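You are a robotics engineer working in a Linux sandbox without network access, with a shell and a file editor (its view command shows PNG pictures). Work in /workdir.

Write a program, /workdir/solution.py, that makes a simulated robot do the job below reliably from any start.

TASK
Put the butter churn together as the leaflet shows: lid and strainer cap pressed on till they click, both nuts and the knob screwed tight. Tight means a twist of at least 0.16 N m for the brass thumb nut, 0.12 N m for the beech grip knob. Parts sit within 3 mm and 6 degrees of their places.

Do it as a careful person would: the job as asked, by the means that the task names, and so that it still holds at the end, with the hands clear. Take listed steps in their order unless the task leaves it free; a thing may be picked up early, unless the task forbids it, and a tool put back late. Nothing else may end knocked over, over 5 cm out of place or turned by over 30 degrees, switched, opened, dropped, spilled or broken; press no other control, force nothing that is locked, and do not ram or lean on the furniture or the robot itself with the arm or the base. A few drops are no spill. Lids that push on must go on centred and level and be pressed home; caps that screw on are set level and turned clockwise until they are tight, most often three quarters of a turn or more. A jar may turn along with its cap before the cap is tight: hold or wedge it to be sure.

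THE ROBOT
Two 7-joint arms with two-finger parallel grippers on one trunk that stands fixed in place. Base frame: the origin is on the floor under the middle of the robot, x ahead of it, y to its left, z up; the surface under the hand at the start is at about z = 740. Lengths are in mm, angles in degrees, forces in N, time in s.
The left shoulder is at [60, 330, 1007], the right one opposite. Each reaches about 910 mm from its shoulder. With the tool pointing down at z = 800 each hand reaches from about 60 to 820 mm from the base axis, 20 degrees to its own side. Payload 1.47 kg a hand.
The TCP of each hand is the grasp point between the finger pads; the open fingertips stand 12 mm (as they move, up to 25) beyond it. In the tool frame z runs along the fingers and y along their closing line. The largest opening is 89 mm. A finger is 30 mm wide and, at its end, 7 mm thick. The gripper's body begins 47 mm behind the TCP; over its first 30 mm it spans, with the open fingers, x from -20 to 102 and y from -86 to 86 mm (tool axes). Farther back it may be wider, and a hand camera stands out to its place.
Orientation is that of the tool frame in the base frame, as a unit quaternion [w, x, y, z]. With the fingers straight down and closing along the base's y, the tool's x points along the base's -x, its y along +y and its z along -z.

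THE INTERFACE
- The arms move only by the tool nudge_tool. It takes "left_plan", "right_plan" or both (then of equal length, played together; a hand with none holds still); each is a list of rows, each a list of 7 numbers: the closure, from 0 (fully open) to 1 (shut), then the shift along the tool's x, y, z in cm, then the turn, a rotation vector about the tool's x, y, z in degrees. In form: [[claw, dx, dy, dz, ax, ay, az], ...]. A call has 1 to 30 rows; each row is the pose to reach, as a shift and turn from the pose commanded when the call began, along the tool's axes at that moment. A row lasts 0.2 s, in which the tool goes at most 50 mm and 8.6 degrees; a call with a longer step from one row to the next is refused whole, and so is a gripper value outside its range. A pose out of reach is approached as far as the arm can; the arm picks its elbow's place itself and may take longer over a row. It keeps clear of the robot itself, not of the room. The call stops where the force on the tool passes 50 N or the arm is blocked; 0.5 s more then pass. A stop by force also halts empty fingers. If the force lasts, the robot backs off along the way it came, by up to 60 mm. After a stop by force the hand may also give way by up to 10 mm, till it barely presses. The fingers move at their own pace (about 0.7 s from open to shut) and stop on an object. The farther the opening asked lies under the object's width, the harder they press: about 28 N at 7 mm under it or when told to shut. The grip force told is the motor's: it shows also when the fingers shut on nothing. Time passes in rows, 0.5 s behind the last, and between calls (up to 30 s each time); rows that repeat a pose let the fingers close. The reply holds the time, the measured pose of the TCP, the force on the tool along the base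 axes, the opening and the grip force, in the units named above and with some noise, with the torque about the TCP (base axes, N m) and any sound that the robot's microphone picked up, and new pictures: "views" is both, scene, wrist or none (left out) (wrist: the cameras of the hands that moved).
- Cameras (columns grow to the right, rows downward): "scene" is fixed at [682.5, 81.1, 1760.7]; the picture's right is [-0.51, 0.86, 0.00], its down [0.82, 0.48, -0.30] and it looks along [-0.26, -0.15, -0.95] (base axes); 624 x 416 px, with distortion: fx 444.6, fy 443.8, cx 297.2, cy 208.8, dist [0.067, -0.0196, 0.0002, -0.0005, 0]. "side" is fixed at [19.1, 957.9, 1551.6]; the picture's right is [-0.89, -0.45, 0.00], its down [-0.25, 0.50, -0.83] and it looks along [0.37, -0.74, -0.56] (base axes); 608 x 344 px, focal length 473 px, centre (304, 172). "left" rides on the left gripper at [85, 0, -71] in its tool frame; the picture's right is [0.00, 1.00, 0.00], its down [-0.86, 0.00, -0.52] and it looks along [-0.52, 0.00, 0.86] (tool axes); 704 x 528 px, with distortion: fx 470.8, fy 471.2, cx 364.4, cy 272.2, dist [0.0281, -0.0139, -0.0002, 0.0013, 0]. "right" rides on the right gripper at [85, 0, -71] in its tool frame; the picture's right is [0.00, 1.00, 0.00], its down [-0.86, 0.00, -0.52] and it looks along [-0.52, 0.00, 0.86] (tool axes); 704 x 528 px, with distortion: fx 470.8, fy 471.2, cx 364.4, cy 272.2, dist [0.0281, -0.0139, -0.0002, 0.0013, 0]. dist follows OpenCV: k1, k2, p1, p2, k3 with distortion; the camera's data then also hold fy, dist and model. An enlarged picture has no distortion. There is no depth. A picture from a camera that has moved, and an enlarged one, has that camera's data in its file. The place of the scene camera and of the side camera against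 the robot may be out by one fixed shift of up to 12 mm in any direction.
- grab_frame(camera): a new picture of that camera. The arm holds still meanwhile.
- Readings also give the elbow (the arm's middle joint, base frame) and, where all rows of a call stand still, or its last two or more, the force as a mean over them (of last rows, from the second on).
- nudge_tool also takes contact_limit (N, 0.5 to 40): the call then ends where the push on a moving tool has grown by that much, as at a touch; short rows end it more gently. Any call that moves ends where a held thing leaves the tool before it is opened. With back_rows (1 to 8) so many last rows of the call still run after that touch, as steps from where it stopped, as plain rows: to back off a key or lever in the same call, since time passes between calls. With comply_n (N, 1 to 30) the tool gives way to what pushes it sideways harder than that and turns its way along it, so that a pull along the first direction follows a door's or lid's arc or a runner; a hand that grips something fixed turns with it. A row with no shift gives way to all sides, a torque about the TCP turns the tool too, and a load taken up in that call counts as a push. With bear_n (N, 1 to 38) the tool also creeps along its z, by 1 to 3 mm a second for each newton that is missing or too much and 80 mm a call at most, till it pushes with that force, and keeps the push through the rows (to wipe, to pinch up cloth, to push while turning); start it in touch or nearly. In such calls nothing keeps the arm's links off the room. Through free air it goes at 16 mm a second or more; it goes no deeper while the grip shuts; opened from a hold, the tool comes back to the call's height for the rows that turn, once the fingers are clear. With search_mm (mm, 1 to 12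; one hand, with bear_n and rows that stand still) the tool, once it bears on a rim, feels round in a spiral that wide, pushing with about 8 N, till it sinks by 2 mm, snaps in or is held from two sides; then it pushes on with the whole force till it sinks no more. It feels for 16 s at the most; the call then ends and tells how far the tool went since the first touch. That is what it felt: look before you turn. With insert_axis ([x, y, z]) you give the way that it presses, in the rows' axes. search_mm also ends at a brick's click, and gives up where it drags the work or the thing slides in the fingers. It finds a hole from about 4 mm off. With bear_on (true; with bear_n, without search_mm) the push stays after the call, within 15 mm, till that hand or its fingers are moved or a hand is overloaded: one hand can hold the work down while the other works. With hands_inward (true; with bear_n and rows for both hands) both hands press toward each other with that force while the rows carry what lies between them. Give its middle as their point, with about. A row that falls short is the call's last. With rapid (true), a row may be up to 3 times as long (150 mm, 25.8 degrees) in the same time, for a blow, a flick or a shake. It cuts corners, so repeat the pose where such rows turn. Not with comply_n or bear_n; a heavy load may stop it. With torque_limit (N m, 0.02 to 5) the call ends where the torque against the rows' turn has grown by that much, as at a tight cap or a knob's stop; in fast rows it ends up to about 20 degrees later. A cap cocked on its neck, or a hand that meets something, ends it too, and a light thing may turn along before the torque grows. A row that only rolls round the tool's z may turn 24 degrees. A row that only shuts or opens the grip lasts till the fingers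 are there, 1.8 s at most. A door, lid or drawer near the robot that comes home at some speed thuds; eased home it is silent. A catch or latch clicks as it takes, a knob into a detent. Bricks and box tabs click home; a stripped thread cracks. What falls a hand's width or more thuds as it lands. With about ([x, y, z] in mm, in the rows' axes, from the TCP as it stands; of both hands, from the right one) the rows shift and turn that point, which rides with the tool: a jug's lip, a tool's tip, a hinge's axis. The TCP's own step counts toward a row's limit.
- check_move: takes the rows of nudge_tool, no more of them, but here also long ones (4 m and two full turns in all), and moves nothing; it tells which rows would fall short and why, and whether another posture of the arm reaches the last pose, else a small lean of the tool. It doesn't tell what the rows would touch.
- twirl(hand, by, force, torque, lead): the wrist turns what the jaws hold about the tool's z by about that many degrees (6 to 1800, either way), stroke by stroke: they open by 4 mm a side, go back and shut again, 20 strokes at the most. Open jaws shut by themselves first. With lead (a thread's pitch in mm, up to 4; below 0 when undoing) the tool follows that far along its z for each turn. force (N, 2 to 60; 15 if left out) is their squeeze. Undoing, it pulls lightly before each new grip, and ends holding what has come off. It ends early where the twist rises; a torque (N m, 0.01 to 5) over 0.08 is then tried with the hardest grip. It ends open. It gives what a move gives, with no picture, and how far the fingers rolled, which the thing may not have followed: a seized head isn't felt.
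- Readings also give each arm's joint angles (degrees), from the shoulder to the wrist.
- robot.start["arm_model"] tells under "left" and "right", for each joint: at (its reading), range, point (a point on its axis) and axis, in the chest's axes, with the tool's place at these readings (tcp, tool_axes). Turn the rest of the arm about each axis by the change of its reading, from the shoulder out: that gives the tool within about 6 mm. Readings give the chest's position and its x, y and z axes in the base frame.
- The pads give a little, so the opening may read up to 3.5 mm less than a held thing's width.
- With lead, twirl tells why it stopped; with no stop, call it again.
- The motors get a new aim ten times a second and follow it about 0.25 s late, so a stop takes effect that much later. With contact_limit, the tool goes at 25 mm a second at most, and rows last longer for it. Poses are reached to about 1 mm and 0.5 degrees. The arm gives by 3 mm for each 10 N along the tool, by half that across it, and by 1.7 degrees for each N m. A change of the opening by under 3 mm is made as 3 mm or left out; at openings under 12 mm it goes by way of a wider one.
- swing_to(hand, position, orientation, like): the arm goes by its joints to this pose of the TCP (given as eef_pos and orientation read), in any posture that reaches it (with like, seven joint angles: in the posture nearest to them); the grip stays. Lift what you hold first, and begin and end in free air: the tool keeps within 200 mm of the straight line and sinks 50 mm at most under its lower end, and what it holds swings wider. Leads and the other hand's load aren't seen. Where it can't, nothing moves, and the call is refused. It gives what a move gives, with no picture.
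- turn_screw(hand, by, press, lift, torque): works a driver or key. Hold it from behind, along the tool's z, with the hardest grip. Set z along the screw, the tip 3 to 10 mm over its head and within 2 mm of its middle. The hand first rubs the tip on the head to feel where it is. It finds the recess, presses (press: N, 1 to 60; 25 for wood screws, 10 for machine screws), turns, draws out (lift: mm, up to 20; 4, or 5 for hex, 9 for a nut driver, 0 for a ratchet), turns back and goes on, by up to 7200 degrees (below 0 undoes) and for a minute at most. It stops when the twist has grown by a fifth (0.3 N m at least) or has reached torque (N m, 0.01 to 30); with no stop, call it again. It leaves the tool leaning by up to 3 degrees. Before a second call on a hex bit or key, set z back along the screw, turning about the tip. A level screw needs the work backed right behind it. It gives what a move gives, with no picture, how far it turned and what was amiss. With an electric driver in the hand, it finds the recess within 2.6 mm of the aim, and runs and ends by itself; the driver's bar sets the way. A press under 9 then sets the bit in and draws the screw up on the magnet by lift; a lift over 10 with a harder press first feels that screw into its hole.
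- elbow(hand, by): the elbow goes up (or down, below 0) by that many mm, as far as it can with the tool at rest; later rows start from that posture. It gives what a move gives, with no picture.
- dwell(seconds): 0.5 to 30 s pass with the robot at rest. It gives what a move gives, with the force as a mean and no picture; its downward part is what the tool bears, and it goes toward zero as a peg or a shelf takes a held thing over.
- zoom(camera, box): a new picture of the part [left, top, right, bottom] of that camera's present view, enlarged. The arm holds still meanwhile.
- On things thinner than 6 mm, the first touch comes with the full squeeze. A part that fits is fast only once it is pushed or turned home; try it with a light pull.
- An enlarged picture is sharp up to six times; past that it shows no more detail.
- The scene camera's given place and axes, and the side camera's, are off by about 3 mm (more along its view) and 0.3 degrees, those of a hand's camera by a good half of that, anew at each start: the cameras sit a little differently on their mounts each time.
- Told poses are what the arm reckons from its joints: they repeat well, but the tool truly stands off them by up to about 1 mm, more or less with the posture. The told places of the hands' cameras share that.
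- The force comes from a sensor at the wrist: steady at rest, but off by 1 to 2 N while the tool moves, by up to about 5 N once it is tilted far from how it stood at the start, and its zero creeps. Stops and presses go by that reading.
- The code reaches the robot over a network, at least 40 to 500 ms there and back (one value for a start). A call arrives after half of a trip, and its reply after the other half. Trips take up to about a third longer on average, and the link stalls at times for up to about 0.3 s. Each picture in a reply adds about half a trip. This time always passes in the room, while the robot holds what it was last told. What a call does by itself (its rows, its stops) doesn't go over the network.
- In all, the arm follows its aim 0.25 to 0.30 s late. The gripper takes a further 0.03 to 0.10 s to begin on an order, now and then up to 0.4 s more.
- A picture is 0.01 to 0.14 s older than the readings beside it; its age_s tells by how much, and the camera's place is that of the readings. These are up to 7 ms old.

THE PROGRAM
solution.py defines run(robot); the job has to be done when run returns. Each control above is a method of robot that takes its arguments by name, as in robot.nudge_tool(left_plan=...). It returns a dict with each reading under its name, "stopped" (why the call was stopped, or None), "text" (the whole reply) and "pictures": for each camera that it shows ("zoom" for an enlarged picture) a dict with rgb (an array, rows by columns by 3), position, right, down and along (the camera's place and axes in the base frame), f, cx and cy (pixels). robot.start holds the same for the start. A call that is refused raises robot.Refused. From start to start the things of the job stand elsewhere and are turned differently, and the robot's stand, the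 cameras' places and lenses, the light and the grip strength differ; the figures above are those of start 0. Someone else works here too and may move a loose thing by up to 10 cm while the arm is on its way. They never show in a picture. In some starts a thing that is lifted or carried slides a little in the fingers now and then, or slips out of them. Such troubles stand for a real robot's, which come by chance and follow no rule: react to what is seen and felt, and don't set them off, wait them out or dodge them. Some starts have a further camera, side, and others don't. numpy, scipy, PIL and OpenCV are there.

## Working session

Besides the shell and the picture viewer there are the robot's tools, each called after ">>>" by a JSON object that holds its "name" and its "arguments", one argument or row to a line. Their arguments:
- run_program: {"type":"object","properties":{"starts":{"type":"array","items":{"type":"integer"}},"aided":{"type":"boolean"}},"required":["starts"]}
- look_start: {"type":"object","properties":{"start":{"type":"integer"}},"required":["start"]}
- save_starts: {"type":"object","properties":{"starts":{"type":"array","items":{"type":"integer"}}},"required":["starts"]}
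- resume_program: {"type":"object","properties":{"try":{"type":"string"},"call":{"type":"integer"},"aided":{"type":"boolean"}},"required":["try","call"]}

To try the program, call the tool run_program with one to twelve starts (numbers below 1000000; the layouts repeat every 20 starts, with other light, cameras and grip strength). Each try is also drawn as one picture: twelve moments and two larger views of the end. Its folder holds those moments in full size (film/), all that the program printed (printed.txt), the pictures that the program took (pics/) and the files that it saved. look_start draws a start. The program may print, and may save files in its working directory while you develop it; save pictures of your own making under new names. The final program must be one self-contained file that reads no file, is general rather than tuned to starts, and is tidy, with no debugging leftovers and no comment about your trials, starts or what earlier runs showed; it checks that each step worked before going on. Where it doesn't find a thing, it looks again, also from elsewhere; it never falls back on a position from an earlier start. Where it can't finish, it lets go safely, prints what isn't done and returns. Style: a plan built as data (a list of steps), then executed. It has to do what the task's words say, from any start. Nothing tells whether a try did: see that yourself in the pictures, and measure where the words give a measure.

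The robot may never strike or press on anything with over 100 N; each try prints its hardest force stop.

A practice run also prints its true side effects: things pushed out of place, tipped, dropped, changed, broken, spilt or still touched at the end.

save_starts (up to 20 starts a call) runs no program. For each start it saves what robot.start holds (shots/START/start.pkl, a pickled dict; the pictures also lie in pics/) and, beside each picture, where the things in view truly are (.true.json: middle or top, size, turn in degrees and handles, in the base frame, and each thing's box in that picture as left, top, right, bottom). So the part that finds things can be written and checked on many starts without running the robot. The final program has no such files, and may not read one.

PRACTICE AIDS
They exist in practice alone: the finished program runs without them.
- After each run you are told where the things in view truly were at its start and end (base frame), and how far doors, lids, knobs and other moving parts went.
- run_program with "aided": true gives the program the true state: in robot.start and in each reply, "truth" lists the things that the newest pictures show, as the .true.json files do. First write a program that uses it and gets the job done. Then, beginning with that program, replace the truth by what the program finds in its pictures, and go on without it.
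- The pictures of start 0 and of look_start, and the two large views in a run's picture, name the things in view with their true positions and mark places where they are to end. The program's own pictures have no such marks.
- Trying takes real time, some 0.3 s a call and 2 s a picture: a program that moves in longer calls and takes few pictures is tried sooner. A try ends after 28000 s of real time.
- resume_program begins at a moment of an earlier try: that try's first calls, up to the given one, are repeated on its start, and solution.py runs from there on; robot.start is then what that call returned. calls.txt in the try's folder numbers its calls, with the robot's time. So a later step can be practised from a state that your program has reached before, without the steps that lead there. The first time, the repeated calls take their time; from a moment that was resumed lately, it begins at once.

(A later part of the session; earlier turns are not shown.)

```bash
cd /workdir; cat src/g_job.py
```

```text
# ---------------------------------------------------------------- the job


def grasp_stance(hand, place, grasp, yaw, lean):
    """The stance for a grasp of a part on this place; a leaning pad keeps its low corner up."""
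    lift = 14 * abs(math.sin(math.radians(lean))) * (grasp.at[2] < 10)
    tips = place @ frame(*grasp.at) @ frame(0, 0, lift, yaw) @ frame(grasp.ahead) @ turned('y', lean) @ DOWN
    return stance_of(tips @ frame(z=-tip_reach(grasp.width)), hand.easy_yaw)


def carry_stance(hand, pose):
    """The stance that brings the held part to this pose."""
    stance = stance_of(pose @ inverse(hand.grip), hand.easy_yaw)
    stance[:3] += pose[:3, 3] - (tool_pose(stance) @ hand.grip)[:3, 3]
    return stance


def squared(grip, aim, part, grasp):
    """The grip after the fingers have shut: they centre the part and turn its flats to them."""
    if part.shape.period and part.shape is not PINION:
        grip[:3, :3] = aim[:3, :3]
    grip[1, 3] -= apply(grip @ inverse(part.posture.pose), grasp.at)[1]
    return grip


class Job(Bench):
    # Picking up and laying down

    def choose_grasp(self, hand, part):
        """The first of the part's grasps with enough room, else the roomiest, and the stance for it."""
        choices, place = [], part.place
        for grasp in part.posture.grasps:
            stances = [grasp_stance(hand, place, grasp, yaw, lean) for yaw in grasp.yaws for lean in grasp.leans]
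            choices.append((grasp, *self.roomiest(hand, stances, grasp.opening, hand.easy_yaw, place[2, 3] + 1, part)))
            if choices[-1][2] > LEAST_ROOM:
                break
        grasp, stance, room = max(choices, key=lambda choice: choice[2])
        if room < -LEAST_ROOM:
            raise Trouble(f'there is no room to take the {part.name}')
        return grasp, stance

    def hover(self, hand, part, height):
        """Brings the hand this far over the part, ready for a grasp. Gives the grasp and its stance."""
        grasp, stance = self.choose_grasp(hand, part)
        hand.closure = 1 - (grasp.opening + (19 if height > 50 else 0)) / FULL_OPENING
        hand.travel(raised(stance, apply(part.pose, part.shape.corners)[:, 2].max() + height - stance[2]))
        return grasp, stance

    def look_from_above(self, hand, part):
        for _ in range(3):
            if hand.contorted:
                hand.park()
            if part.pose is None:
                self.take_stock(hand)
            if part.pose is None:
                raise Trouble(f'the {part.name} is not found')
            self.hover(hand, part, 70)
            if not part.fallen:
                part.pose = self.sight(hand, part, part.pose)
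            elif not self.identify(hand, part, part.place):
                part.lose()
            if part.pose is not None:
                return
        raise Trouble(f'the {part.name} cannot be made out from above')

    def take(self, hand, part):
        self.look_from_above(hand, part)
        grasp, stance = self.hover(hand, part, 50)
        hand.approach(stance)
        seen = part.pose
        if grasp.mounts:
            seen = self.sight(hand, part, part.pose, (3, 3, 0), 3, (1, 1, 0.7, 0, 0, 2), [part.view])
        if seen is None:
            raise Trouble(f'the {part.name} is not between the fingers')
        hand.set_opening(0)
        if hand.opening < 2 or grasp.mounts and abs(hand.opening - grasp.width + 0.5) > 2.5:
            raise Trouble(f'the fingers shut to {hand.opening:.0f} mm on the {part.name}')
        hand.load, hand.grasp, hand.held_width, part.clicks = part, grasp, hand.opening, hand.clicks
        hand.grip = squared(inverse(hand.pose) @ seen, inverse(tool_pose(stance)) @ part.pose, part, grasp)
        tallest = max(apply(pose, shape.corners)[:, 2].max() for shape, pose in self.others(self.parts['leaflet']))
        hand.carry_height = min(TRAVEL, tallest + 25 + norm(apply(hand.grip, part.shape.corners), axis=1).max())
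        hand.rise()

    def check_grip(self, hand):
        """Looks at the held part, which may have slid between the pads."""
        part = hand.load
        if hand.lost_load:
            raise Trouble(f'the {part.name} slipped out of the fingers')
        view = hand.close_up(part.shape, hand.pose @ hand.grip, 10)
        pose, fingers = hand.pose @ hand.grip, hand.in_the_way()[:1]
        pads = hand.pose @ frame(z=tip_reach(hand.opening) - 8) @ turned('y', -hand.stance[4])
        spin = 12 if part.shape is PINION else 0
        poses = [moved(pose, pads, (0, 0, 0, 0, tilt, 0)) @ frame(yaw=yaw)
                 for tilt in range(-18, 19, 3) for yaw in range(-spin, spin + 1, 3)]
        guesses = search(part.shape, view, poses, grid(0, 0, 14, step=0.5), 0.7, fingers)
        kept, score = fit(part.shape, pose, [view], (0.3, 0.3, 0.5, 0.3, 0.4, 0.3), fingers, pads, 1)
        slid = [fit(part.shape, guess, [view], (0.4, 0.3, 2, 0.3, 1.5, 0.3 + spin / 6), fingers, pads, 1.5)
                for guess in guesses]
        seen = best_fit(part.shape, [(kept, score + 0.06), *slid])
        if seen is None:
            raise Trouble(f'the {part.name} cannot be made out in the fingers')
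        if norm(apply(seen, part.shape.corners) - apply(pose, part.shape.corners), axis=1).max() > 1:
            hand.grip = inverse(hand.pose) @ seen

    def free_spot(self, hand):
        """The stance that lays the held part on the table, close by, where it is open to all sides."""
        part = hand.load
        lean = stance_of(part.pose @ inverse(hand.grip), 0)[4] + hand.grasp.turn
        own = np.vstack([apply(hand.grip, part.shape.corners), hand_points(hand.grasp.opening)])
        spots = sorted(grid(120, 160, 0, step=20) + (500, 220 * hand.outward, TABLE),
                       key=lambda spot: (-self.room(CLEARING + spot), math.dist(spot, part.pose[:3, 3])))
        for spot in spots:
            for yaw in (90, 120, 60, 270, 240, 300):
                pose = tool_pose((0, 0, 0, yaw * hand.outward, lean))
                middle = apply(pose @ hand.grip, part.shape.middle)
                lowest = apply(pose, own)[:, 2].min()
                stance = np.array([*spot - (*middle[:2], lowest), yaw * hand.outward, lean])
                if hand.reaches(raised(stance, 100)) and self.room(swept(stance, own)) == SURE_ROOM:
                    return stance
        raise Trouble(f'there is no free spot for the {part.name}')

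    def set_down(self, hand):
        """Lays the held part on the table; the dasher, which cannot stand there, goes in the jar."""
        part = hand.load
        if part.shape is DASHER:
            stance, height = carry_stance(hand, self.seat_pose(part)), 150
        else:
            stance, height = self.free_spot(hand), 30
        hand.travel(raised(stance, height))
        hand.touches(raised(stance, -12), pace=2.5)
        middle = apply(hand.pose @ hand.grip, part.shape.middle)
        hand.release()
        part.lose()
        if part.shape is not DASHER:
            part.pose = frame(*middle[:2], TABLE)

    # Putting on

    def look_at(self, hand, name):
        base = self.parts[name]
        seen = self.sight(hand, base, base.pose, (8, 8, 0), 8, (3, 3, 1, 0, 0, 3))
        if seen is None:
            raise Trouble(f'the {name} is not where it was')
        self.relocate(base, frame(*seen[:3, 3], yaw_of(seen)))

    def seat_stance(self, hand, part, yaw):
        return carry_stance(hand, self.seat_pose(part) @ frame(yaw=yaw))

    def lower_onto(self, hand, part):
        """Brings the held part down onto its seat. Tells whether it went on."""
        seat = part.seat
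        yaws = np.arange(0, 360, part.shape.period or 15)
        stances = [self.seat_stance(hand, part, yaw) for yaw in yaws]
        best, _ = self.roomiest(hand, [raised(stance, seat.loose) for stance in stances],
                                hand.grasp.width + 9, seat.yaw)
        if best is None:
            raise Trouble(f'the seat of the {part.name} is out of reach')
        yaw = min(zip(yaws, stances), key=lambda pair: abs(pair[1][3] - best[3]))[0]
        hand.travel(raised(self.seat_stance(hand, part, yaw), seat.entry) + (*seat.peek, 0, 0))
        self.check_grip(hand)
        self.look_at(hand, seat.base)
        goal = self.seat_stance(hand, part, yaw)
        hand.move(raised(goal, seat.entry + max(seat.peek[2] - 15, 20)), pace=20)
        bears = hand.touches(raised(goal, seat.entry + 6)) or hand.touches(raised(goal, -6), pace=1.5)
        self.check_grip(hand)
        height, aside = self.miss(hand)
        if seat.loose < height < seat.entry + 3 and aside < 2:
            down = hand.pose[:3, :3].T @ (0, 0, -1)
            hand.play([[0] * 6] * 2, bear_n=8, search_mm=3, insert_axis=down.tolist())
            height, aside = self.miss(hand)
        if bears and height < seat.loose and aside < 4:
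            return True
        hand.move(raised(hand.stance, max(seat.entry - height, 0) + 25), pace=6)
        return False

    def miss(self, hand):
        """How far the held part is above its seat, and beside it."""
        offset = (hand.pose @ hand.grip - self.seat_pose(hand.load))[:3, 3]
        return offset[2], norm(offset[:2])

    def inspect(self, hand, part, height):
        """Sees that the part sits on its seat, at most this height above it."""
        if part.shape is not LID:  # the lid hides its base
            self.look_at(hand, part.seat.base)
        part.pose = self.sight_on_seat(hand, part, height)
        if part.pose is None or not self.sits(part, height, 3.5):
            part.lose()
            raise Trouble(f'the {part.name} is not seen to sit right')

    # Screwing

    def hold_churn(self, hand):
        """Grips the lid, so that the churn does not turn along with a screw."""
        at, lean, opening, width = HOLDS[hand.side]
        lid, hold = self.parts['lid'], frame(*at) @ turned('y', lean) @ DOWN @ frame(z=-tip_reach(width))
        hand.closure = 1 - opening / FULL_OPENING
        hand.travel(withdrawn(stance_of(lid.pose @ hold, hand.easy_yaw), 80))
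        self.look_at(hand, 'lid')
        stance = stance_of(lid.pose @ hold, hand.easy_yaw)
        hand.move(withdrawn(stance, 60), pace=10)
        hand.approach(stance)
        hand.set_opening(0)
        if abs(hand.opening - width) > 3:
            raise Trouble(f'the {hand.side} hand has no hold of the lid')

    def slow_stroke(self, hand, stance, width, enough):
        """Turns on through 48 degrees with the hardest grip. Gives the greatest twist that was felt."""
        hand.approach(stance + (0, 0, 0, 24, 0))
        hand.play([[0] * 6] * 3)
        free, peak = hand.reading('wrist_torque')[2], 0.0
        hand.set_opening(0)
        for _ in range(16):
            hand.play([[0] * 5 + [3]] * 3)
            peak = max(peak, hand.reading('wrist_torque')[2] - free)
            if peak > enough:
                break
        hand.set_opening(width + 7)
        return peak

    def tighten(self, hand, stance, screw):
        """Takes the part deeper and draws it tight. Gives the greatest twist that was felt."""
        hand.move(stance + (0, 0, 0, 24, 0))
        peak, enough = 0.0, screw.twist + 0.06
        for _ in range(4):
            peak = max(peak, self.slow_stroke(hand, raised(stance, -screw.deeper), screw.width, enough))
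            if not screw.twist / 2 < peak < enough:
                break
        hand.move(stance, pace=2)
        return peak

    def run_down(self, hand, stance, screw):
        """Turns the part down its stud, stroke by stroke. Tells whether it got tight."""
        for stroke in range(14):
            hand.twist(-ROLL_LIMIT - hand.roll, 23)
            hand.set_opening(screw.width - 4)
            stiff = hand.twist(2 * ROLL_LIMIT, 15, torque_limit=0.1)
            hand.set_opening(screw.width + 7)
            if (stiff or stroke > 9) and self.tighten(hand, stance, screw) > screw.twist:
                return True
        return False

    # Steps of the plan

    def survey(self, side):
        hand = self.hands[side]
        hand.set_opening(FULL_OPENING)
        for lookout in LOOKOUTS:
            hand.look_out(lookout)
            if hand.calibrate():
                break
        else:
            raise Trouble(f'the {side} camera does not make out its fingers')
        for part in self.find(hand, [part for part in self.parts.values() if part.side == side and part.pose is None]):
            if part.seat or part.shape is JAR:
                raise Trouble(f'the {part.name} is not found')

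    def put_on(self, name):
        part = self.parts[name]
        hand = self.hands[part.side]
        for _ in range(6):
            if hand.load:
                self.set_down(hand)
            if part.pose is None:
                self.take_stock(hand)
            if part.mounted:
                break
            self.take(hand, part)
            if hand.grasp.mounts:
                if not any(self.lower_onto(hand, part) for _ in range(2)):
                    raise Trouble(f'the {name} does not go onto its seat')
                part.pose, part.mounted = hand.pose @ hand.grip, True
                hand.release()
                break
        else:
            raise Trouble(f'the {name} does not get upright')
        self.inspect(hand, part, part.seat.loose)

    def press_home(self, name, opening, height, yaw):
        """Presses on the part's middle with the fingertips till it clicks."""
        part = self.parts[name]
        hand = self.hands[part.side]
        if not part.mounted:
            self.put_on(name)
        point = apply(self.seat_pose(part), (0, 0, height + tip_reach(opening)))
        stance = np.array([*point, yaw_of(self.parts['lid'].pose) + yaw, 0])
        hand.closure = 1 - opening / FULL_OPENING
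        hand.travel(raised(stance, 60))
        hand.approach(raised(stance, 12))
        free = hand.reading('ft_force')[2]
        if not hand.touches(raised(stance, -4), pace=1.5):
            raise Trouble(f'the {name} is not under the fingers')
        while hand.clicks == part.clicks and hand.reading('ft_force')[2] - free < 44:
            if hand.play([[0, 0, 1.5, 0, 0, 0]] * 2) or hand.stance[2] < stance[2] - 6:
                break
        hand.back_off(60)
        if hand.clicks == part.clicks:
            raise Trouble(f'the {name} did not click')
        self.inspect(hand, part, 0)

    def screw_tight(self, name, screw):
        part = self.parts[name]
        hand = self.hands[part.side]
        holder = self.other_hand(hand)
        if not part.mounted:
            self.put_on(name)
        hand.park()
        self.hold_churn(holder)
        stance = np.array([*self.seat_pose(part)[:3, 3], part.seat.yaw + 90 + yaw_of(self.parts['lid'].pose), 0])
        hand.closure = 1 - (screw.width + 20) / FULL_OPENING
        hand.travel(raised(stance, part.shape.corners[:, 2].max() + 70))
        self.inspect(hand, part, part.seat.loose)
        stance[:3] = *part.pose[:2, 3], self.seat_pose(part)[2, 3] + screw.height + tip_reach(screw.width)
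        hand.closure = 1 - (screw.width + 7) / FULL_OPENING
        hand.move(raised(stance, 30), pace=10)
        hand.approach(stance)
        tight = self.run_down(hand, stance, screw)
        hand.move(raised(stance, 45), pace=10)
        holder.set_opening(holder.opening + 15)
        holder.back_off(80)
        if not tight:
            raise Trouble(f'the {name} did not get tight')
        self.inspect(hand, part, 0)

    # Carrying the plan out

    def come_clear(self):
        """Lifts both hands out of the work; only a load stays in the fingers."""
        for hand in self.hands.values():
            if hand.lost_load:
                hand.load.lose()
                hand.load = None
            if not hand.load and hand.stance[2] < TRAVEL - 30:
                hand.set_opening(hand.opening + 9)
                hand.back_off(40)
            hand.rise()

    def carry_out(self, action, subject, *details):
        """Does one step of the plan, anew after each trouble. Tells whether it is done."""
        hand = self.hands[subject if subject in self.hands else self.parts[subject].side]
        for attempt in range(5):
            try:
                if attempt:
                    self.come_clear()
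                self.other_hand(hand).park()
                if hand.contorted and not hand.load:
                    hand.park()
                if attempt and subject in self.parts:
                    self.take_stock(hand)
                action(self, subject, *details)
                return True
            except Trouble as trouble:
                print(f'Trouble: {trouble}.')
        return False

    def finish(self):
        """Lays down what is still held, and takes both hands away."""
        for _ in range(3):
            try:
                self.come_clear()
                for hand in self.hands.values():
                    if hand.load:
                        self.set_down(hand)
                    hand.park()
                return
            except Trouble as trouble:
                print(f'Trouble: {trouble}.')


@dataclass(frozen=True)
class Screw:
    width: float
    height: float  # of the fingertips above the seat, where they turn clear of everything
    deeper: float  # by so much they may go down for a short stroke
    twist: float  # N m


THUMB_NUT, GRIP_KNOB = Screw(22.6, 11.3, 6.5, 0.16), Screw(29.6, 41, 0, 0.12)

# How each hand holds the lid: fingertips in the lid's frame, lean, opening, width.
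HOLDS = {'left': ((-26, 12, 29.6), -45, 20, 6), 'right': ((45, 0, 62), 90, FULL_OPENING, 70.4)}

PLAN = [
    (Job.survey, 'right'),
    (Job.survey, 'left'),
    (Job.put_on, 'dasher'),
    (Job.put_on, 'lid'),
    (Job.press_home, 'lid', 16, 19.5, 360),
    (Job.put_on, 'washer'),
    (Job.put_on, 'pinion'),
    (Job.put_on, 'crank wheel'),
    (Job.put_on, 'bearing bar'),
    (Job.put_on, 'first nut'),
    (Job.screw_tight, 'first nut', THUMB_NUT),
    (Job.put_on, 'second nut'),
    (Job.screw_tight, 'second nut', THUMB_NUT),
    (Job.put_on, 'strainer cap'),
    (Job.press_home, 'strainer cap', 0, 16, 385),
    (Job.put_on, 'knob'),
    (Job.screw_tight, 'knob', GRIP_KNOB),
]


def run(robot):
    job, steps = Job(robot), list(PLAN)
    while steps and job.carry_out(*steps[0]):
        del steps[0]
    job.finish()
    for action, subject, *_ in steps:
        print(f'Not done: {action.__name__.replace("_", " ")}: {subject}.')
    if not steps:
        print('The churn is put together.')
```

```bash
cd /workdir; cat src/z_dev.py; echo ------; cat exp21.py; echo -----; cat t2.py; echo ----; cat vt.py; echo ---; cat ed.py lg lr tr pk.py
```

```text
# ================= practice logging (not part of the final program)
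import time as _time
np.set_printoptions(precision=1, suppress=True, linewidth=200)
_N={'glass churn jar':JAR,'beech dasher':DASHER,'brass washer':WASHER,'brass pinion':PINION,'crank wheel':WHEEL,'red bearing bar':BAR,'red churn lid':LID,'brass thumb nut':NUT,'white strainer cap':CAP,'beech grip knob':KNOB,'washer rest':REST,'dasher block':BLOCK,'leaflet':LEAFLET}
_S={'n':0,'truth':[],'clock':0,'score':0}
_LOG=open('log.txt','w')
def _log(*a): print('%4d %5.0f'%(_S['n'],_S['clock']),*a,file=_LOG,flush=True)
_print=print
def print(*a,**k):
    _print(*a,**k)
    if 'file' not in k: _log('PRINT',*a)
def _show(p): return None if p is None else np.array([*p[:3,3],yaw_of(p),tilt_of(p)])
def _truth(shape,pose):
    shape={id(LYING_PINION):PINION,id(LYING_NUT):NUT,id(UPTURNED_NUT):NUT,id(OPEN_CAP):CAP}.get(id(shape),shape)
    c=[t for t in _S['truth'] if _N.get(t['name']) is shape]
    if not c: return ''
    t=min(c,key=lambda t:norm(np.array(t['centre'][:2])-pose[:2,3]))
    off={id(LID):5.5,id(WHEEL):11.5}.get(id(shape),0); a=np.radians(t['yaw'])
    return 'TRUE %s'%np.array([t['centre'][0]-off*np.cos(a),t['centre'][1]-off*np.sin(a),t['foot_top_z'][0],t['yaw'],t['tilt']])
_call=Hand.call
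_TQ=[]
def _c(self,control,**a):
    r=_call(self,control,**a); _S['n']+=1; _S['clock']=r.get('clock',_S['clock'])
    _TQ.append(r.get(self.side+'_wrist_torque',[0,0,0])[2])
    t=r.get('truth')
    if t and r.get('pictures'): _S['truth']=t['things'] if isinstance(t,dict) else t
    if r.get(self.side+'_gripper_force',0)>5: _S['F']=r[self.side+'_gripper_force']
    extra=[l[:200] for l in r['text'].split('\n') if l.startswith('heard') or 'reach' in l or 'search' in l or 'felt' in l]
    if r['stopped'] and 'held thing' in r['stopped'] and self.load: _log('SLIP',self.load.name,self.stance,control)
    if r['stopped'] or extra or control=='swing_to' or 'search_mm' in a: _log('   ',self.side,control,[k for k in a if 'plan' not in k],(r['stopped'] or '')[:60],extra,self.stance,'F',self.reading('ft_force'),'w',self.opening,'J',self.reading('joint angles').round())
    return r
Hand.call=_c
_bf=best_fit
def best_fit(shape,fits):
    _S['score']=max([f[1] for f in fits],default=0); _S['best']=max(fits,key=lambda f:f[1],default=(None,0))[0]; return _bf(shape,fits)
_sight=Bench.sight
def _s(self,hand,part,guess,*a,**k):
    p=_sight(self,hand,part,guess,*a,**k)
    _log('  sight' if p is not None else '  MISS ',part.name,'%.2f'%_S['score'],_show(_S['best']),'guess',_show(guess),_truth(part.shape,guess)); return p
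Bench.sight=_s
_cg=Job.check_grip
def _g(self,hand):
    g=hand.grip.copy(); part=hand.load
    try: _cg(self,hand)
    finally:
        b=_S['best']
        if b is not None:
            d=inverse(hand.pose)@b; at=np.array(hand.grasp.at)
            _log('  grip',part.name,'%.2f'%_S['score'],'d',apply(d,at)-apply(g,at),Rotation.from_matrix(d[:3,:3]@g[:3,:3].T).as_rotvec(degrees=True),'at',apply(g,at),'SLID' if not np.allclose(g,hand.grip) else '','w',hand.opening,'F',hand.reading('gripper_force'),_show(b),_truth(part.shape,b))
Job.check_grip=_g
def _wrap(cls,name,after=None):
    f=getattr(cls,name)
    def w(self,*a,**k):
        r=f(self,*a,**k); _log(' ',name,after(self,r,*a)); return r
    setattr(cls,name,w)
_wrap(Hand,'calibrate',lambda s,r:(s.side,r,round(_S['score'],2),s.camera_fix[:3,3]))
_rm=Bench.roomiest
def _rm2(self,*a):
    r=_rm(self,*a); _S.setdefault('rooms',[]).append(round(float(r[1]),1)); return r
Bench.roomiest=_rm2
_cgr=Job.choose_grasp
def _cgr2(self,hand,part):
    _S['rooms']=[]; r=None
    try: r=_cgr(self,hand,part)
    finally: _log('  choose',part.name,'tilt',part.posture.tilt,_S['rooms'],r and r[1])
    return r
Job.choose_grasp=_cgr2
_wrap(Job,'free_spot',lambda s,r,h:r)
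_rec=recognise
def recognise(shape,*a):
    f=_rec(shape,*a); _S.setdefault('rec',[]).append(max([x[1] for x in f],default=0)); return f
_idf=Bench.identify
def _idf2(self,hand,part,place,*a):
    _S['rec']=[]; r=_idf(self,hand,part,place,*a)
    _log('  found' if r else '  none ',part.name,' '.join('%.2f'%x for x in _S['rec']),_show(part.pose if r else place),_truth(part.shape,place) if r else ''); return r
Bench.identify=_idf2
_wrap(Job,'lower_onto',lambda s,r,h,p:(p.name,r,'off',(h.pose@h.grip)[:3,3]-s.seat_pose(p)[:3,3],h.stance,h.reading('ft_force')))
_wrap(Job,'tighten',lambda s,r,h,*a:(round(float(r),2),'F',_S.get('F'),' '.join('%d'%(100*q) for q in _TQ[-24:])))
_wrap(Job,'hold_churn',lambda s,r,h:(h.opening,h.reading('ft_force'),h.reading('joint angles').round()))
_go=Hand.go
def _gg(self,goal,*a,**k):
    _S['depth']=_S.get('depth',0)+1
    if _S['depth']>1: _log('   SHORT',self.side,'goal',goal,'at',self.stance,'J',self.reading('joint angles').round(),self.readings['text'][:150].replace('\n',' | '))
    try: return _go(self,goal,*a,**k)
    finally: _S['depth']-=1
Hand.go=_gg
import pickle as _pk, glob as _gl
def _save(job,index):
    st={'index':index,'n':_S['n'],'parts':{k:(p.pose,p.mounted,p.clicks,p.postures.index(p.posture),p.fallen) for k,p in job.parts.items()},
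        'hands':{k:{a:(getattr(h,a) if a!='load' else h.load and h.load.name) for a in ('closure','drift','camera_fix','yaw_offset','mount','lens_pose','load','grip','clicks')} for k,h in job.hands.items()},
        'lens':{k:h.lens and (h.lens.eye,h.lens.matrix,h.lens.focal,h.lens.size) for k,h in job.hands.items()},'readings':{k:v for k,v in job.hands['left'].readings.items() if k.startswith(('left_','right_'))}}
    _pk.dump(st,open('state_%04d.pkl'%_S['n'],'wb'))
def _step(f,index):
    def w(self,*a):
        _log('STEP',f.__name__,a); _save(self,index); return f(self,*a)
    w.__name__=f.__name__; return w
PLAN[:]=[(_step(s[0],i),*s[1:]) for i,s in enumerate(PLAN) if not(_FAST and s[0].__name__=='screw_tight') and (not _STATE or i>=_STATE['index'])]
if _STATE:
    _init=Bench.__init__
    def _i(self,robot):
        robot.start={**_STATE['readings'],**robot.start}
        _init(self,robot); _S['n']=_STATE['n']
        for k,(pose,m,c,*x) in _STATE['parts'].items():
            p=self.parts[k]; p.pose,p.mounted,p.clicks=pose,m,c
            if x: p.posture,p.fallen=p.postures[x[0]],x[1]
        for k,d in _STATE['hands'].items():
            h=self.hands[k]; h.__dict__.update(d); h.load=h.load and self.parts[h.load]
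            if _STATE['lens'][k]:
                h.lens=View.__new__(View); h.lens.eye,h.lens.matrix,h.lens.focal,h.lens.size=_STATE['lens'][k]
    Bench.__init__=_i
------

import random as _rnd
_rnd.seed()
_TODO={n:_rnd.randint(4,24) for n in _DROPS}
_play=Hand.play
def _p2(self,rows,**o):
    part=self.load
    if part and part.name in _TODO and self.grasp.mounts:
        k=_TODO[part.name]; _TODO[part.name]-=len(rows)
        if _TODO[part.name]<=0:
            del _TODO[part.name]
            _play(self,rows[:max(k,1)],**o)
            low=apply(self.pose@self.grip,part.shape.corners)[:,2].min()
            lean=_rnd.choice([0,25,45]) if low>830 and part.shape not in (LID,DASHER,WHEEL) else 0
            st=self.stance
            if lean: _play(self,[[0,0,0,0,-lean*j/7,0] for j in range(1,8)])
            self.load=None; w=self.opening; self.closure=1-(w+8)/FULL_OPENING; _play(self,[[0]*6]*2); self.closure=1.0
            _play(self,[[0,0,0,0,lean*j/7,0] for j in range(1,8)]); self.load=part
            self.call('grab_frame',camera='scene')
            _log('INJECT',part.name,'lean',lean,'low %.0f'%low,st,_truth(part.shape,frame(*st[:3])))
            raise Trouble(f'the {part.name} slipped out of the fingers')
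    return _play(self,rows,**o)
Hand.play=_p2
_co=Job.carry_out
def _co2(self,*a):
    if not _co(self,*a):
        _log('GIVEUP',a[1:]); self.finish()
    return True
Job.carry_out=_co2
-----
exec(open('vt.py').read())
exec(''.join(open('src/'+f).read() for f in ('e_hand.py','f_parts.py','g_job.py')))
class H:
    load=None
    def __init__(s,tool,side): s.tool,s.side=tool,side; s.outward=1 if side=='left' else -1; s.easy_yaw=160.*s.outward
    def in_the_way(s): return [(finger_shape(40),s.tool)]
    reaches=Hand.reaches
def bench(run,n):
    b=Job.__new__(Job); b.parts=make_parts(); b.hands={}
    fs=[f for f in sorted(glob.glob(f'runs/{run}/state_*.pkl')) if int(f[-8:-4])<=n]
    st=pickle.load(open(fs[-1],'rb'))
    for k,(pose,m,c,*x) in st['parts'].items(): b.parts[k].pose,b.parts[k].mounted=pose,m
    return b
def overviews(run,n,side,k=3):
    return [int(l.split()[0]) for l in open(f'runs/{run}/calls.txt') if l.split()[0].isdigit() and int(l.split()[0])>n+1 and 'grab_frame' in l][:k]
if __name__=='__main__':
  for run,n,name,xy in [('041_start1',119,'washer',(537,-300)),('041_start6',123,'washer',(731,-263)),('041_start4',123,'washer',(586,-174)),('041_start5',119,'washer',(505,-71)),('041_start0',616,'pinion',(356,-202)),
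     ('041_start0',890,'first nut',(562,-67)),('041_start2',1319,'second nut',(570,-300)),('041_start4',347,'first nut',(340,-27)),('041_start6',1098,'first nut',(394,-172)),('041_start6',1740,'strainer cap',(511,485)),('041_start6',2163,'knob',(578,196))]:
    b=bench(run,n); part=b.parts[name]; part.lose(); out=[]
    for c in overviews(run,n,part.side):
        v,tool=cview(run,c,part.side); h=H(tool,part.side); t=time.time()
        pl=list(b.places(h,part,v)); d=[round(math.dist(p[:2,3],xy)) for p in pl]
        out.append((c,bool(v.shows(v.project(np.array([*xy,745.])),10)),next((i for i,x in enumerate(d) if x<12),None),round(time.time()-t,1)))
    print(run,name,out)
----
import json,glob,os,sys,time
exec(''.join(open('/workdir/src/'+f).read() for f in ('a_head.py','b_shape.py','c_models.py','d_vision.py')))
SHAPES={k:globals()[k.upper()] for k in 'jar dasher lid washer pinion wheel bar nut cap knob block rest leaflet'.split()}
np.set_printoptions(precision=2,suppress=True,linewidth=170)
from PIL import Image,ImageDraw
def load(path):
    path=path.replace('.png',''); d=json.load(open(path+'.json'))
    d['rgb']=cv2.imread(path+'.png')[:,:,::-1].copy(); return d
NAMES={'glass churn jar':'jar','beech dasher':'dasher','brass washer':'washer','brass pinion':'pinion','crank wheel':'wheel','red bearing bar':'bar','red churn lid':'lid','brass thumb nut':'nut','white strainer cap':'cap','beech grip knob':'knob','washer rest':'rest','dasher block':'block','leaflet':'leaflet'}
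def tpose(t):
    k=NAMES[t['name']]; off={'lid':5.5,'wheel':11.5}.get(k,0); a=np.radians(t['yaw'])
    return k,frame(t['centre'][0]-off*np.cos(a),t['centre'][1]-off*np.sin(a),t['foot_top_z'][0],t['yaw'])
def truths(path):
    d=json.load(open(path.replace('.png','')+'.true.json')); d=d['things'] if isinstance(d,dict) else d
    return [tpose(t) for t in d if t['name'] in NAMES]
def overlay(view,items,crop=True,w=640,h=480,text='',n=260):
    im=np.clip(view.rgb,0,255).astype(np.uint8); allp=[]
    for it in items:
        shape,pose=it[:2]; others=it[2] if len(it)>2 else ()
        _,px,nr=view.edge_points(shape,pose,n,others); allp.append(px)
    P=np.vstack(allp); P=P[view.shows(P)] if view.shows(P).any() else np.array([[0,0],view.size])
    lo,hi=(P.min(0)-10,P.max(0)+10) if crop else (np.zeros(2),view.size)
    s=min(w/(hi-lo)[0],h/(hi-lo)[1]); c=(lo+hi)/2
    M=np.array([[s,0,w/2-s*c[0]],[0,s,h/2-s*c[1]]]); out=cv2.warpAffine(im,M,(w,h),flags=cv2.INTER_CUBIC)
    for px,col in zip(allp,[(0,255,0),(0,255,255),(255,0,255),(255,255,0)]*9):
        for p in px@M[:,:2].T+M[:,2]:
            if abs(p).max()<5000: cv2.circle(out,(int(p[0]*16),int(p[1]*16)),14,col,-1,cv2.LINE_AA,4)
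    cv2.putText(out,text,(4,16),0,0.5,(255,255,0),1,cv2.LINE_AA); return out
def sheet(ims,cols=3,out='/tmp/m.png'):
    ims=list(ims); ims+= [np.zeros_like(ims[0])]*(-len(ims)%cols)
    Image.fromarray(np.vstack([np.hstack(ims[i:i+cols]) for i in range(0,len(ims),cols)])).save(out)
def show(p): return np.array([*p[:3,3],yaw_of(p),tilt_of(p)])
import pickle
from pk import pic
def rview(run,n):
    """calibrated view and tool pose for call n of a run"""
    d=glob.glob('/workdir/runs/%s*'%run)[0]; st=pickle.load(open(sorted(glob.glob(d+'/state_*.pkl'))[-1],'rb'))
    f=pic(run,n); p=load(f); AX=('right','down','along')
    cam=frame(*p['position']); cam[:3,:3]=Rotation.from_matrix(np.transpose([p[a] for a in AX])).as_matrix()
    side=p.get('of') or p.get('camera')
    return p,cam,st
def cview(run,n,side):
    p,cam,st=rview(run,n); h=st['hands'][side]; tool=cam@inverse(h['mount']); c=tool@h['camera_fix']@h['mount']
    return View({**p,**dict(zip(('right','down','along'),c[:3,:3].T)),'position':c[:3,3]}),tool
---
def sub(f,*pairs):
    s=open('/workdir/src/'+f).read()
    for a,b in zip(pairs[::2],pairs[1::2]):
        assert s.count(a)==1,(f,a,s.count(a))
        s=s.replace(a,b)
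    open('/workdir/src/'+f,'w').write(s)
def between(f,a,b,new):
    s=open('/workdir/src/'+f).read(); i=s.index(a); j=s.index(b,i)
    open('/workdir/src/'+f,'w').write(s[:i]+new+s[j:])
#!/bin/bash
sed 's/guess \[[^]]*\]//; s/stopped in row [0-9]* ([a-z]* hand): //; s/the force on the tool chan[a-z ]*/touch/; s/array//g; s/  */ /g; s/\[ /[/g; s/nudge_tool //' runs/$1*/log.txt | cut -c1-${2:-210}
#!/bin/bash
# lr RUN from to [width]: log lines between two call numbers, without routine stops
./lg $1 400 | awk -v a=$2 -v b=$3 '$1>=a && $1<=b' | grep -v "touch\[\]" | sed 's/ 0\. \]/]/g; s/ 0\.\]/]/g' | cut -c1-${4:-150}
#!/bin/bash
# short list of the notable lines of the runs that begin with $1
for d in runs/$1*; do r=$(basename $d); echo == $r; ./lg $r 400 | awk '/STEP survey \(.left/{q=1} /STEP/&&!/survey/{p=1} p' | grep -E "SLID|SLIP|MISS|PRINT|SHORT|thud|search_mm|False${2:+|$2}" | sed 's/F \[.*w / w /; s/ at \[[^]]*\]//; s/ J \[.*//; s/TRUE.*//; s/\[.bear_n., .search_mm., .insert_axis.\]/search/' | cut -c1-${4:-125} | head -${3:-14}; done
import sys,glob,re
# pk.py RUN call call ... -> picture files of these calls
def pic(run,n):
    d=glob.glob('/workdir/runs/%s*'%run)[0]
    calls=[l.split() for l in open(d+'/calls.txt')]
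    k=sum(1 for c in calls if c[0].isdigit() and int(c[0])<=n and c[3] in('zoom','grab_frame'))
    fs=[f for f in sorted(glob.glob(d+'/pics/*.png'),key=lambda f:int(f.split('/')[-1].split('_')[0])) if not f.split('/')[-1].startswith('000')]
    return fs[k-1]
if __name__=='__main__':
    a=sys.argv[1:]; run=None
    for x in a:
        if '_' in x: run=x
        else: print(pic(run,int(x)))
```

```bash
cd /workdir; ./lg 042_start133 200 | grep -E "SLIP|STEP|PRINT|thud" | cut -c1-170 | head -50; grep -h "SLIP" runs/*/log.txt | cut -c1-120 | tail -20
```

```text
 7 16 STEP survey ('right',)
 26 45 STEP survey ('left',)
 39 77 STEP put_on ('dasher',)
 62 167 STEP put_on ('lid',)
 73 188 SLIP lid [612.2 190.9 1068.2 183.5 0.3] nudge_tool
 73 188 left [] the held thing left the tool; ['heard: thud'] [612.2 190.9 1068.2 183.5 0.3] F [-0.1 -0.2 0.4] w 0.0 J [12. 19. 4. 76. -2. 85. 19.]
 73 188 PRINT Trouble: the lid slipped out of the fingers.
 85 199 STEP put_on ('lid',)
 95 227 SLIP lid [613.7 212.6 1023.2 179.5 0.2] nudge_tool
 95 227 left [] the held thing left the tool; ['heard: thud'] [613.7 212.6 1023.2 179.5 0.2] F [-0.3 -0.1 -0.5] w 0.0 J [10. 17. 3. 86. -1. 77. 12.]
 95 227 PRINT Trouble: the lid slipped out of the fingers.
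 121 262 STEP put_on ('lid',)
 129 280 SLIP lid [631. 228.2 846.7 143.8 0.2] nudge_tool
 129 280 PRINT Trouble: the lid slipped out of the fingers.
 155 317 STEP put_on ('lid',)
 164 337 SLIP lid [629.1 223.7 979.1 143. 0.2] nudge_tool
 164 337 PRINT Trouble: the lid slipped out of the fingers.
 180 353 STEP put_on ('lid',)
 204 408 STEP press_home ('lid', 16, 19.5, 360)
 228 450 STEP put_on ('washer',)
 251 488 STEP put_on ('pinion',)
 277 536 STEP put_on ('crank wheel',)
 302 580 STEP put_on ('bearing bar',)
 313 601 SLIP bearing bar [392.9 -207.6 942.8 -79.8 0.2] nudge_tool
 313 601 PRINT Trouble: the bearing bar slipped out of the fingers.
 385 690 STEP put_on ('bearing bar',)
 519 872 PRINT Trouble: the bearing bar is not found.
 587 960 STEP put_on ('bearing bar',)
 724 1150 PRINT Trouble: the bearing bar is not found.
 795 1249 STEP put_on ('bearing bar',)
 931 1433 PRINT Trouble: the bearing bar is not found.
1001 1527 STEP put_on ('bearing bar',)
1137 1712 PRINT Trouble: the bearing bar is not found.
1141 1729 PRINT Not done: put on: bearing bar.
1141 1729 PRINT Not done: put on: first nut.
1141 1729 PRINT Not done: screw tight: first nut.
1141 1729 PRINT Not done: put on: second nut.
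1141 1729 PRINT Not done: screw tight: second nut.
1141 1729 PRINT Not done: put on: strainer cap.
1141 1729 PRINT Not done: press home: strainer cap.
1141 1729 PRINT Not done: put on: knob.
1141 1729 PRINT Not done: screw tight: knob.
 321   545 SLIP second nut [ 512.4 -130.9 1085.5 -162.2   -0.2] nudge_tool
 126   247 SLIP crank wheel [ 633.7 -192.3 1082.1  -94.4   -0.1] nudge_tool
  73   188 SLIP lid [ 612.2  190.9 1068.2  183.5    0.3] nudge_tool
  95   227 SLIP lid [ 613.7  212.6 1023.2  179.5    0.2] nudge_tool
 129   280 SLIP lid [631.  228.2 846.7 143.8   0.2] nudge_tool
 164   337 SLIP lid [629.1 223.7 979.1 143.    0.2] nudge_tool
 313   601 SLIP bearing bar [ 392.9 -207.6  942.8  -79.8    0.2] nudge_tool
```

```bash
cd /workdir; ./lg 042_start133 260 | awk '$1>=62 && $1<=204' | grep -E "sight|grip|SLIP|found" | cut -c1-200 | head -50; sed -n 66,78p runs/042_start133/calls.txt | cut -c1-220; grep -h " grip lid" runs/04[02]*/log.txt | cut -c1-170
```

```text
 67 175 sight lid 0.86 [608.7 245. 739.9 -86.4 0. ] TRUE [607.6 244.5 740. -86. 0. ]
 70 181 sight lid 0.84 [608.7 244.9 739.9 -86.4 0. ] TRUE [607.6 244.5 740. -86. 0. ]
 73 188 SLIP lid [612.2 190.9 1068.2 183.5 0.3] nudge_tool
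 80 199 found jar 0.44 [471.5 0.6 739.8 2.6 0. ] TRUE [472. 1. 740. -102. 0.]
 81 199 found block 0.75 [430.6 173. 739.8 29.7 0. ] TRUE [431. 174. 740. -60. 0.]
 82 199 found knob 0.84 [497. 350. 740.3 -1.3 0. ] TRUE [498. 351. 740. -92. 0.]
 83 199 found strainer cap 0.98 [336.4 228.7 740.5 0.1 0. ] TRUE [338. 229. 740. -78. 0.]
 85 199 found lid 0.79 [611.4 265. 739.8 -90.3 0. ] TRUE [613. 266.5 740. -90. 0. ]
 89 215 found lid 0.82 [613.4 266.8 739.8 -90.3 0. ] TRUE [613. 266.5 740. -90. 0. ]
 92 221 sight lid 0.84 [613.5 266.9 739.7 -90.2 0. ] TRUE [613. 266.5 740. -90. 0. ]
 95 227 SLIP lid [613.7 212.6 1023.2 179.5 0.2] nudge_tool
 105 243 found jar 0.45 [471.5 0.5 739.8 3.1 0. ] TRUE [472. 1. 740. -102. 0.]
 106 243 found block 0.77 [430.6 172.9 739.6 29.7 0. ] TRUE [431. 174. 740. -60. 0.]
 107 243 found knob 0.84 [497. 349.9 740.3 -1.7 0. ] TRUE [498. 351. 740. -92. 0.]
 108 243 found strainer cap 0.98 [336.4 228.6 740.6 0.2 0. ] TRUE [338. 229. 740. -78. 0.]
 121 262 found lid 0.76 [661.1 271.2 739.9 -126.2 0. ] TRUE [660.2 271.4 740. -126. 0. ]
 124 270 found lid 0.84 [661.4 271. 739.8 -126.3 0. ] TRUE [660.2 271.4 740. -126. 0. ]
 127 276 sight lid 0.85 [661.4 271. 739.6 -126.2 0. ] TRUE [660.2 271.4 740. -126. 0. ]
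 129 280 SLIP lid [631. 228.2 846.7 143.8 0.2] nudge_tool
 139 297 found jar 0.45 [471.4 0.6 739.9 3.2 0. ] TRUE [472. 1. 740. -102. 0.]
 140 297 found block 0.78 [430.7 173.1 739.4 29.7 0. ] TRUE [431. 174. 740. -60. 0.]
 141 297 found knob 0.84 [497.1 350. 740.4 -1.6 0. ] TRUE [498. 351. 740. -92. 0.]
 142 297 found strainer cap 0.98 [336.4 228.8 740.6 0.3 0. ] TRUE [338. 229. 740. -78. 0.]
 155 317 found lid 0.80 [661. 265.6 739.9 -126.5 0. ] TRUE [660.2 265.4 740. -126. 0. ]
 158 325 found lid 0.83 [661.4 265.5 739.7 -126.6 0. ] TRUE [660.2 265.4 740. -126. 0. ]
 161 332 sight lid 0.84 [661.3 265.5 739.6 -126.5 0. ] TRUE [660.2 265.4 740. -126. 0. ]
 164 337 SLIP lid [629.1 223.7 979.1 143. 0.2] nudge_tool
 174 353 found jar 0.45 [471.6 0.5 740. 2.9 0. ] TRUE [472. 1. 740. -102. 0.]
 175 353 found block 0.78 [431. 172.9 739.3 29.7 0. ] TRUE [431. 174. 740. -60. 0.]
 176 353 found knob 0.83 [497.3 349.9 740.5 -1.7 0. ] TRUE [498. 351. 740. -92. 0.]
 177 353 found strainer cap 0.98 [336.8 228.7 740.8 -0. 0. ] TRUE [338. 229. 740. -78. 0.]
 180 353 found lid 0.81 [661. 263.7 739.8 -88. 0. ] TRUE [661.8 265.5 740. -88. 0. ]
 184 368 found lid 0.82 [662.7 265.6 739.9 -88. 0. ] TRUE [661.8 265.5 740. -88. 0. ]
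 187 374 sight lid 0.85 [662.6 265.6 739.8 -88. 0. ] TRUE [661.8 265.5 740. -88. 0. ]
 193 385 grip lid 0.81 d [-0.2 0.1 -0.4] [-0.3 -0.1 -0. ] at [0.1 0. 25.4] w 26.0 F 24.7 [471.9 120. 953.1 -87. 0.6] TRUE [470.7 120.5 953. -87. 1. ]
 194 385 sight jar 0.45 [473.2 1.8 740. 2.8 0. ] TRUE [472. 1. 740. -102. 0.]
 199 400 grip lid 0.78 d [-0.3 0. -0.3] [-0.1 -0. -0.1] at [0.1 0. 25.4] w 26.0 F 24.7 [473.5 2.4 871.4 -87.4 0.2] TRUE [472.7 2.5 871. -87. 0. ]
 203 406 sight lid 0.86 [473.7 2.2 871.3 -87.4 0. ] TRUE [472.7 1.5 871. -87. 0. ]
66 175.3 s nudge_tool
67 175.6 s zoom
68 177.5 s nudge_tool
69 181.3 s nudge_tool
70 181.6 s zoom
71 183.5 s nudge_tool
72 185.4 s nudge_tool
73 187.5 s nudge_tool
74 188.9 s nudge_tool
75 190.3 s nudge_tool
76 194.0 s nudge_tool
77 197.8 s nudge_tool
78 199.2 s nudge_tool
  77   122   grip lid 0.87 d [ 0.1  0.  -0.2] [-0.1  0.   0.1] at [-1.1  0.  25.6]  w 25.9 F 22.0 [477.8 152.8 953.8 -89.    0.1] TRUE [476.9 153.5 952.  -89.    0. ]
  83   136   grip lid 0.85 d [ 0.1  0.  -0.2] [0.  0.  0.1] at [-1.1  0.  25.6]  w 25.9 F 21.6 [478.3  33.5 872.8 -89.3   0.2] TRUE [476.9  34.5 871.  -89.    0. ]
  75   221   grip lid 0.87 d [-0.1  0.1 -0.2] [0.2 0.1 0.1] at [ 0.5  0.  24.7]  w 26.0 F 28.2 [484.3 158.1 954.  -90.1   0.4] TRUE [483.  159.5 952.  -90.    1. ]
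  81   238   grip lid 0.80 d [-0.1  0.1 -0.2] [0.1 0.1 0.1] at [ 0.5  0.  24.7]  w 26.0 F 28.1 [484.4  37.2 873.1 -89.3   0. ] TRUE [482.9  38.5 871.  -89.    0. ]
  74   188   grip lid 0.85 d [-0.3  0.1 -0. ] [-0.2 -0.  -0.1] at [-0.4  0.  24.4]  w 26.1 F 22.6 [477.9 154.3 953.2 -89.1   0.2] TRUE [475.9 154.5 953.  -89.    0. ]
  80   204   grip lid 0.79 d [-0.3  0.1 -0.1] [-0.1  0.1 -0. ] at [-0.4  0.  24.4]  w 26.1 F 22.7 [477.9  33.9 872.1 -89.1   0.1] TRUE [475.9  34.5 871.  -89.    0. ]
  77   232   grip lid 0.82 d [ 0.2  0.  -0.2] [-0.3  0.2  0.1] at [ 0.2  0.  24.3]  w 26.1 F 28.1 [491.7 144.9 953.9 -88.9   0.4] TRUE [490.9 146.5 953.  -89.    0. ]
  83   248   grip lid 0.79 d [ 0.1 -0.  -0.2] [-0.2  0.2  0.1] at [ 0.2  0.  24.3]  w 26.1 F 28.1 [491.1  25.3 872.3 -88.3   0.2] TRUE [490.8  26.5 871.  -88.    0. ]
  72   190   grip lid 0.89 d [ 0.   0.1 -0.5] [-0.   0.1  0.1] at [-0.6  0.  25.2]  w 26.0 F 27.6 [530.1 173.1 953.8 -88.5   0.1] TRUE [529.8 174.5 953.  -88.    0. ]
  78   207   grip lid 0.87 d [-0.   0.1 -0.5] [-0.   0.1  0.1] at [-0.6  0.  25.2]  w 26.0 F 27.9 [530.3  52.1 871.9 -88.4   0.2] TRUE [529.8  53.5 871.  -88.    0. ]
  78   200   grip lid 0.84 d [0.3 0.  0.1] [0.3 0.1 0.1] at [-0.3  0.  24.6]  w 26.0 F 27.8 [491.9 109.8 952.8 -88.7   0.5] TRUE [491.9 109.5 953.  -89.    0. ]
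  84   216   grip lid 0.81 d [0.2 0.  0.1] [-0.  -0.   0.1] at [-0.3  0.  24.6]  w 26.0 F 28.6 [491.7 -10.6 871.1 -89.7   0.1] TRUE [492.  -10.5 871.  -90.    0. ]
 193   385   grip lid 0.81 d [-0.2  0.1 -0.4] [-0.3 -0.1 -0. ] at [ 0.1  0.  25.4]  w 26.0 F 24.7 [471.9 120.  953.1 -87.    0.6] TRUE [470.7 120.5 953.  -87.    1. ]
 199   400   grip lid 0.78 d [-0.3  0.  -0.3] [-0.1 -0.  -0.1] at [ 0.1  0.  25.4]  w 26.0 F 24.7 [473.5   2.4 871.4 -87.4   0.2] TRUE [472.7   2.5 871.  -87.    0. ]
```

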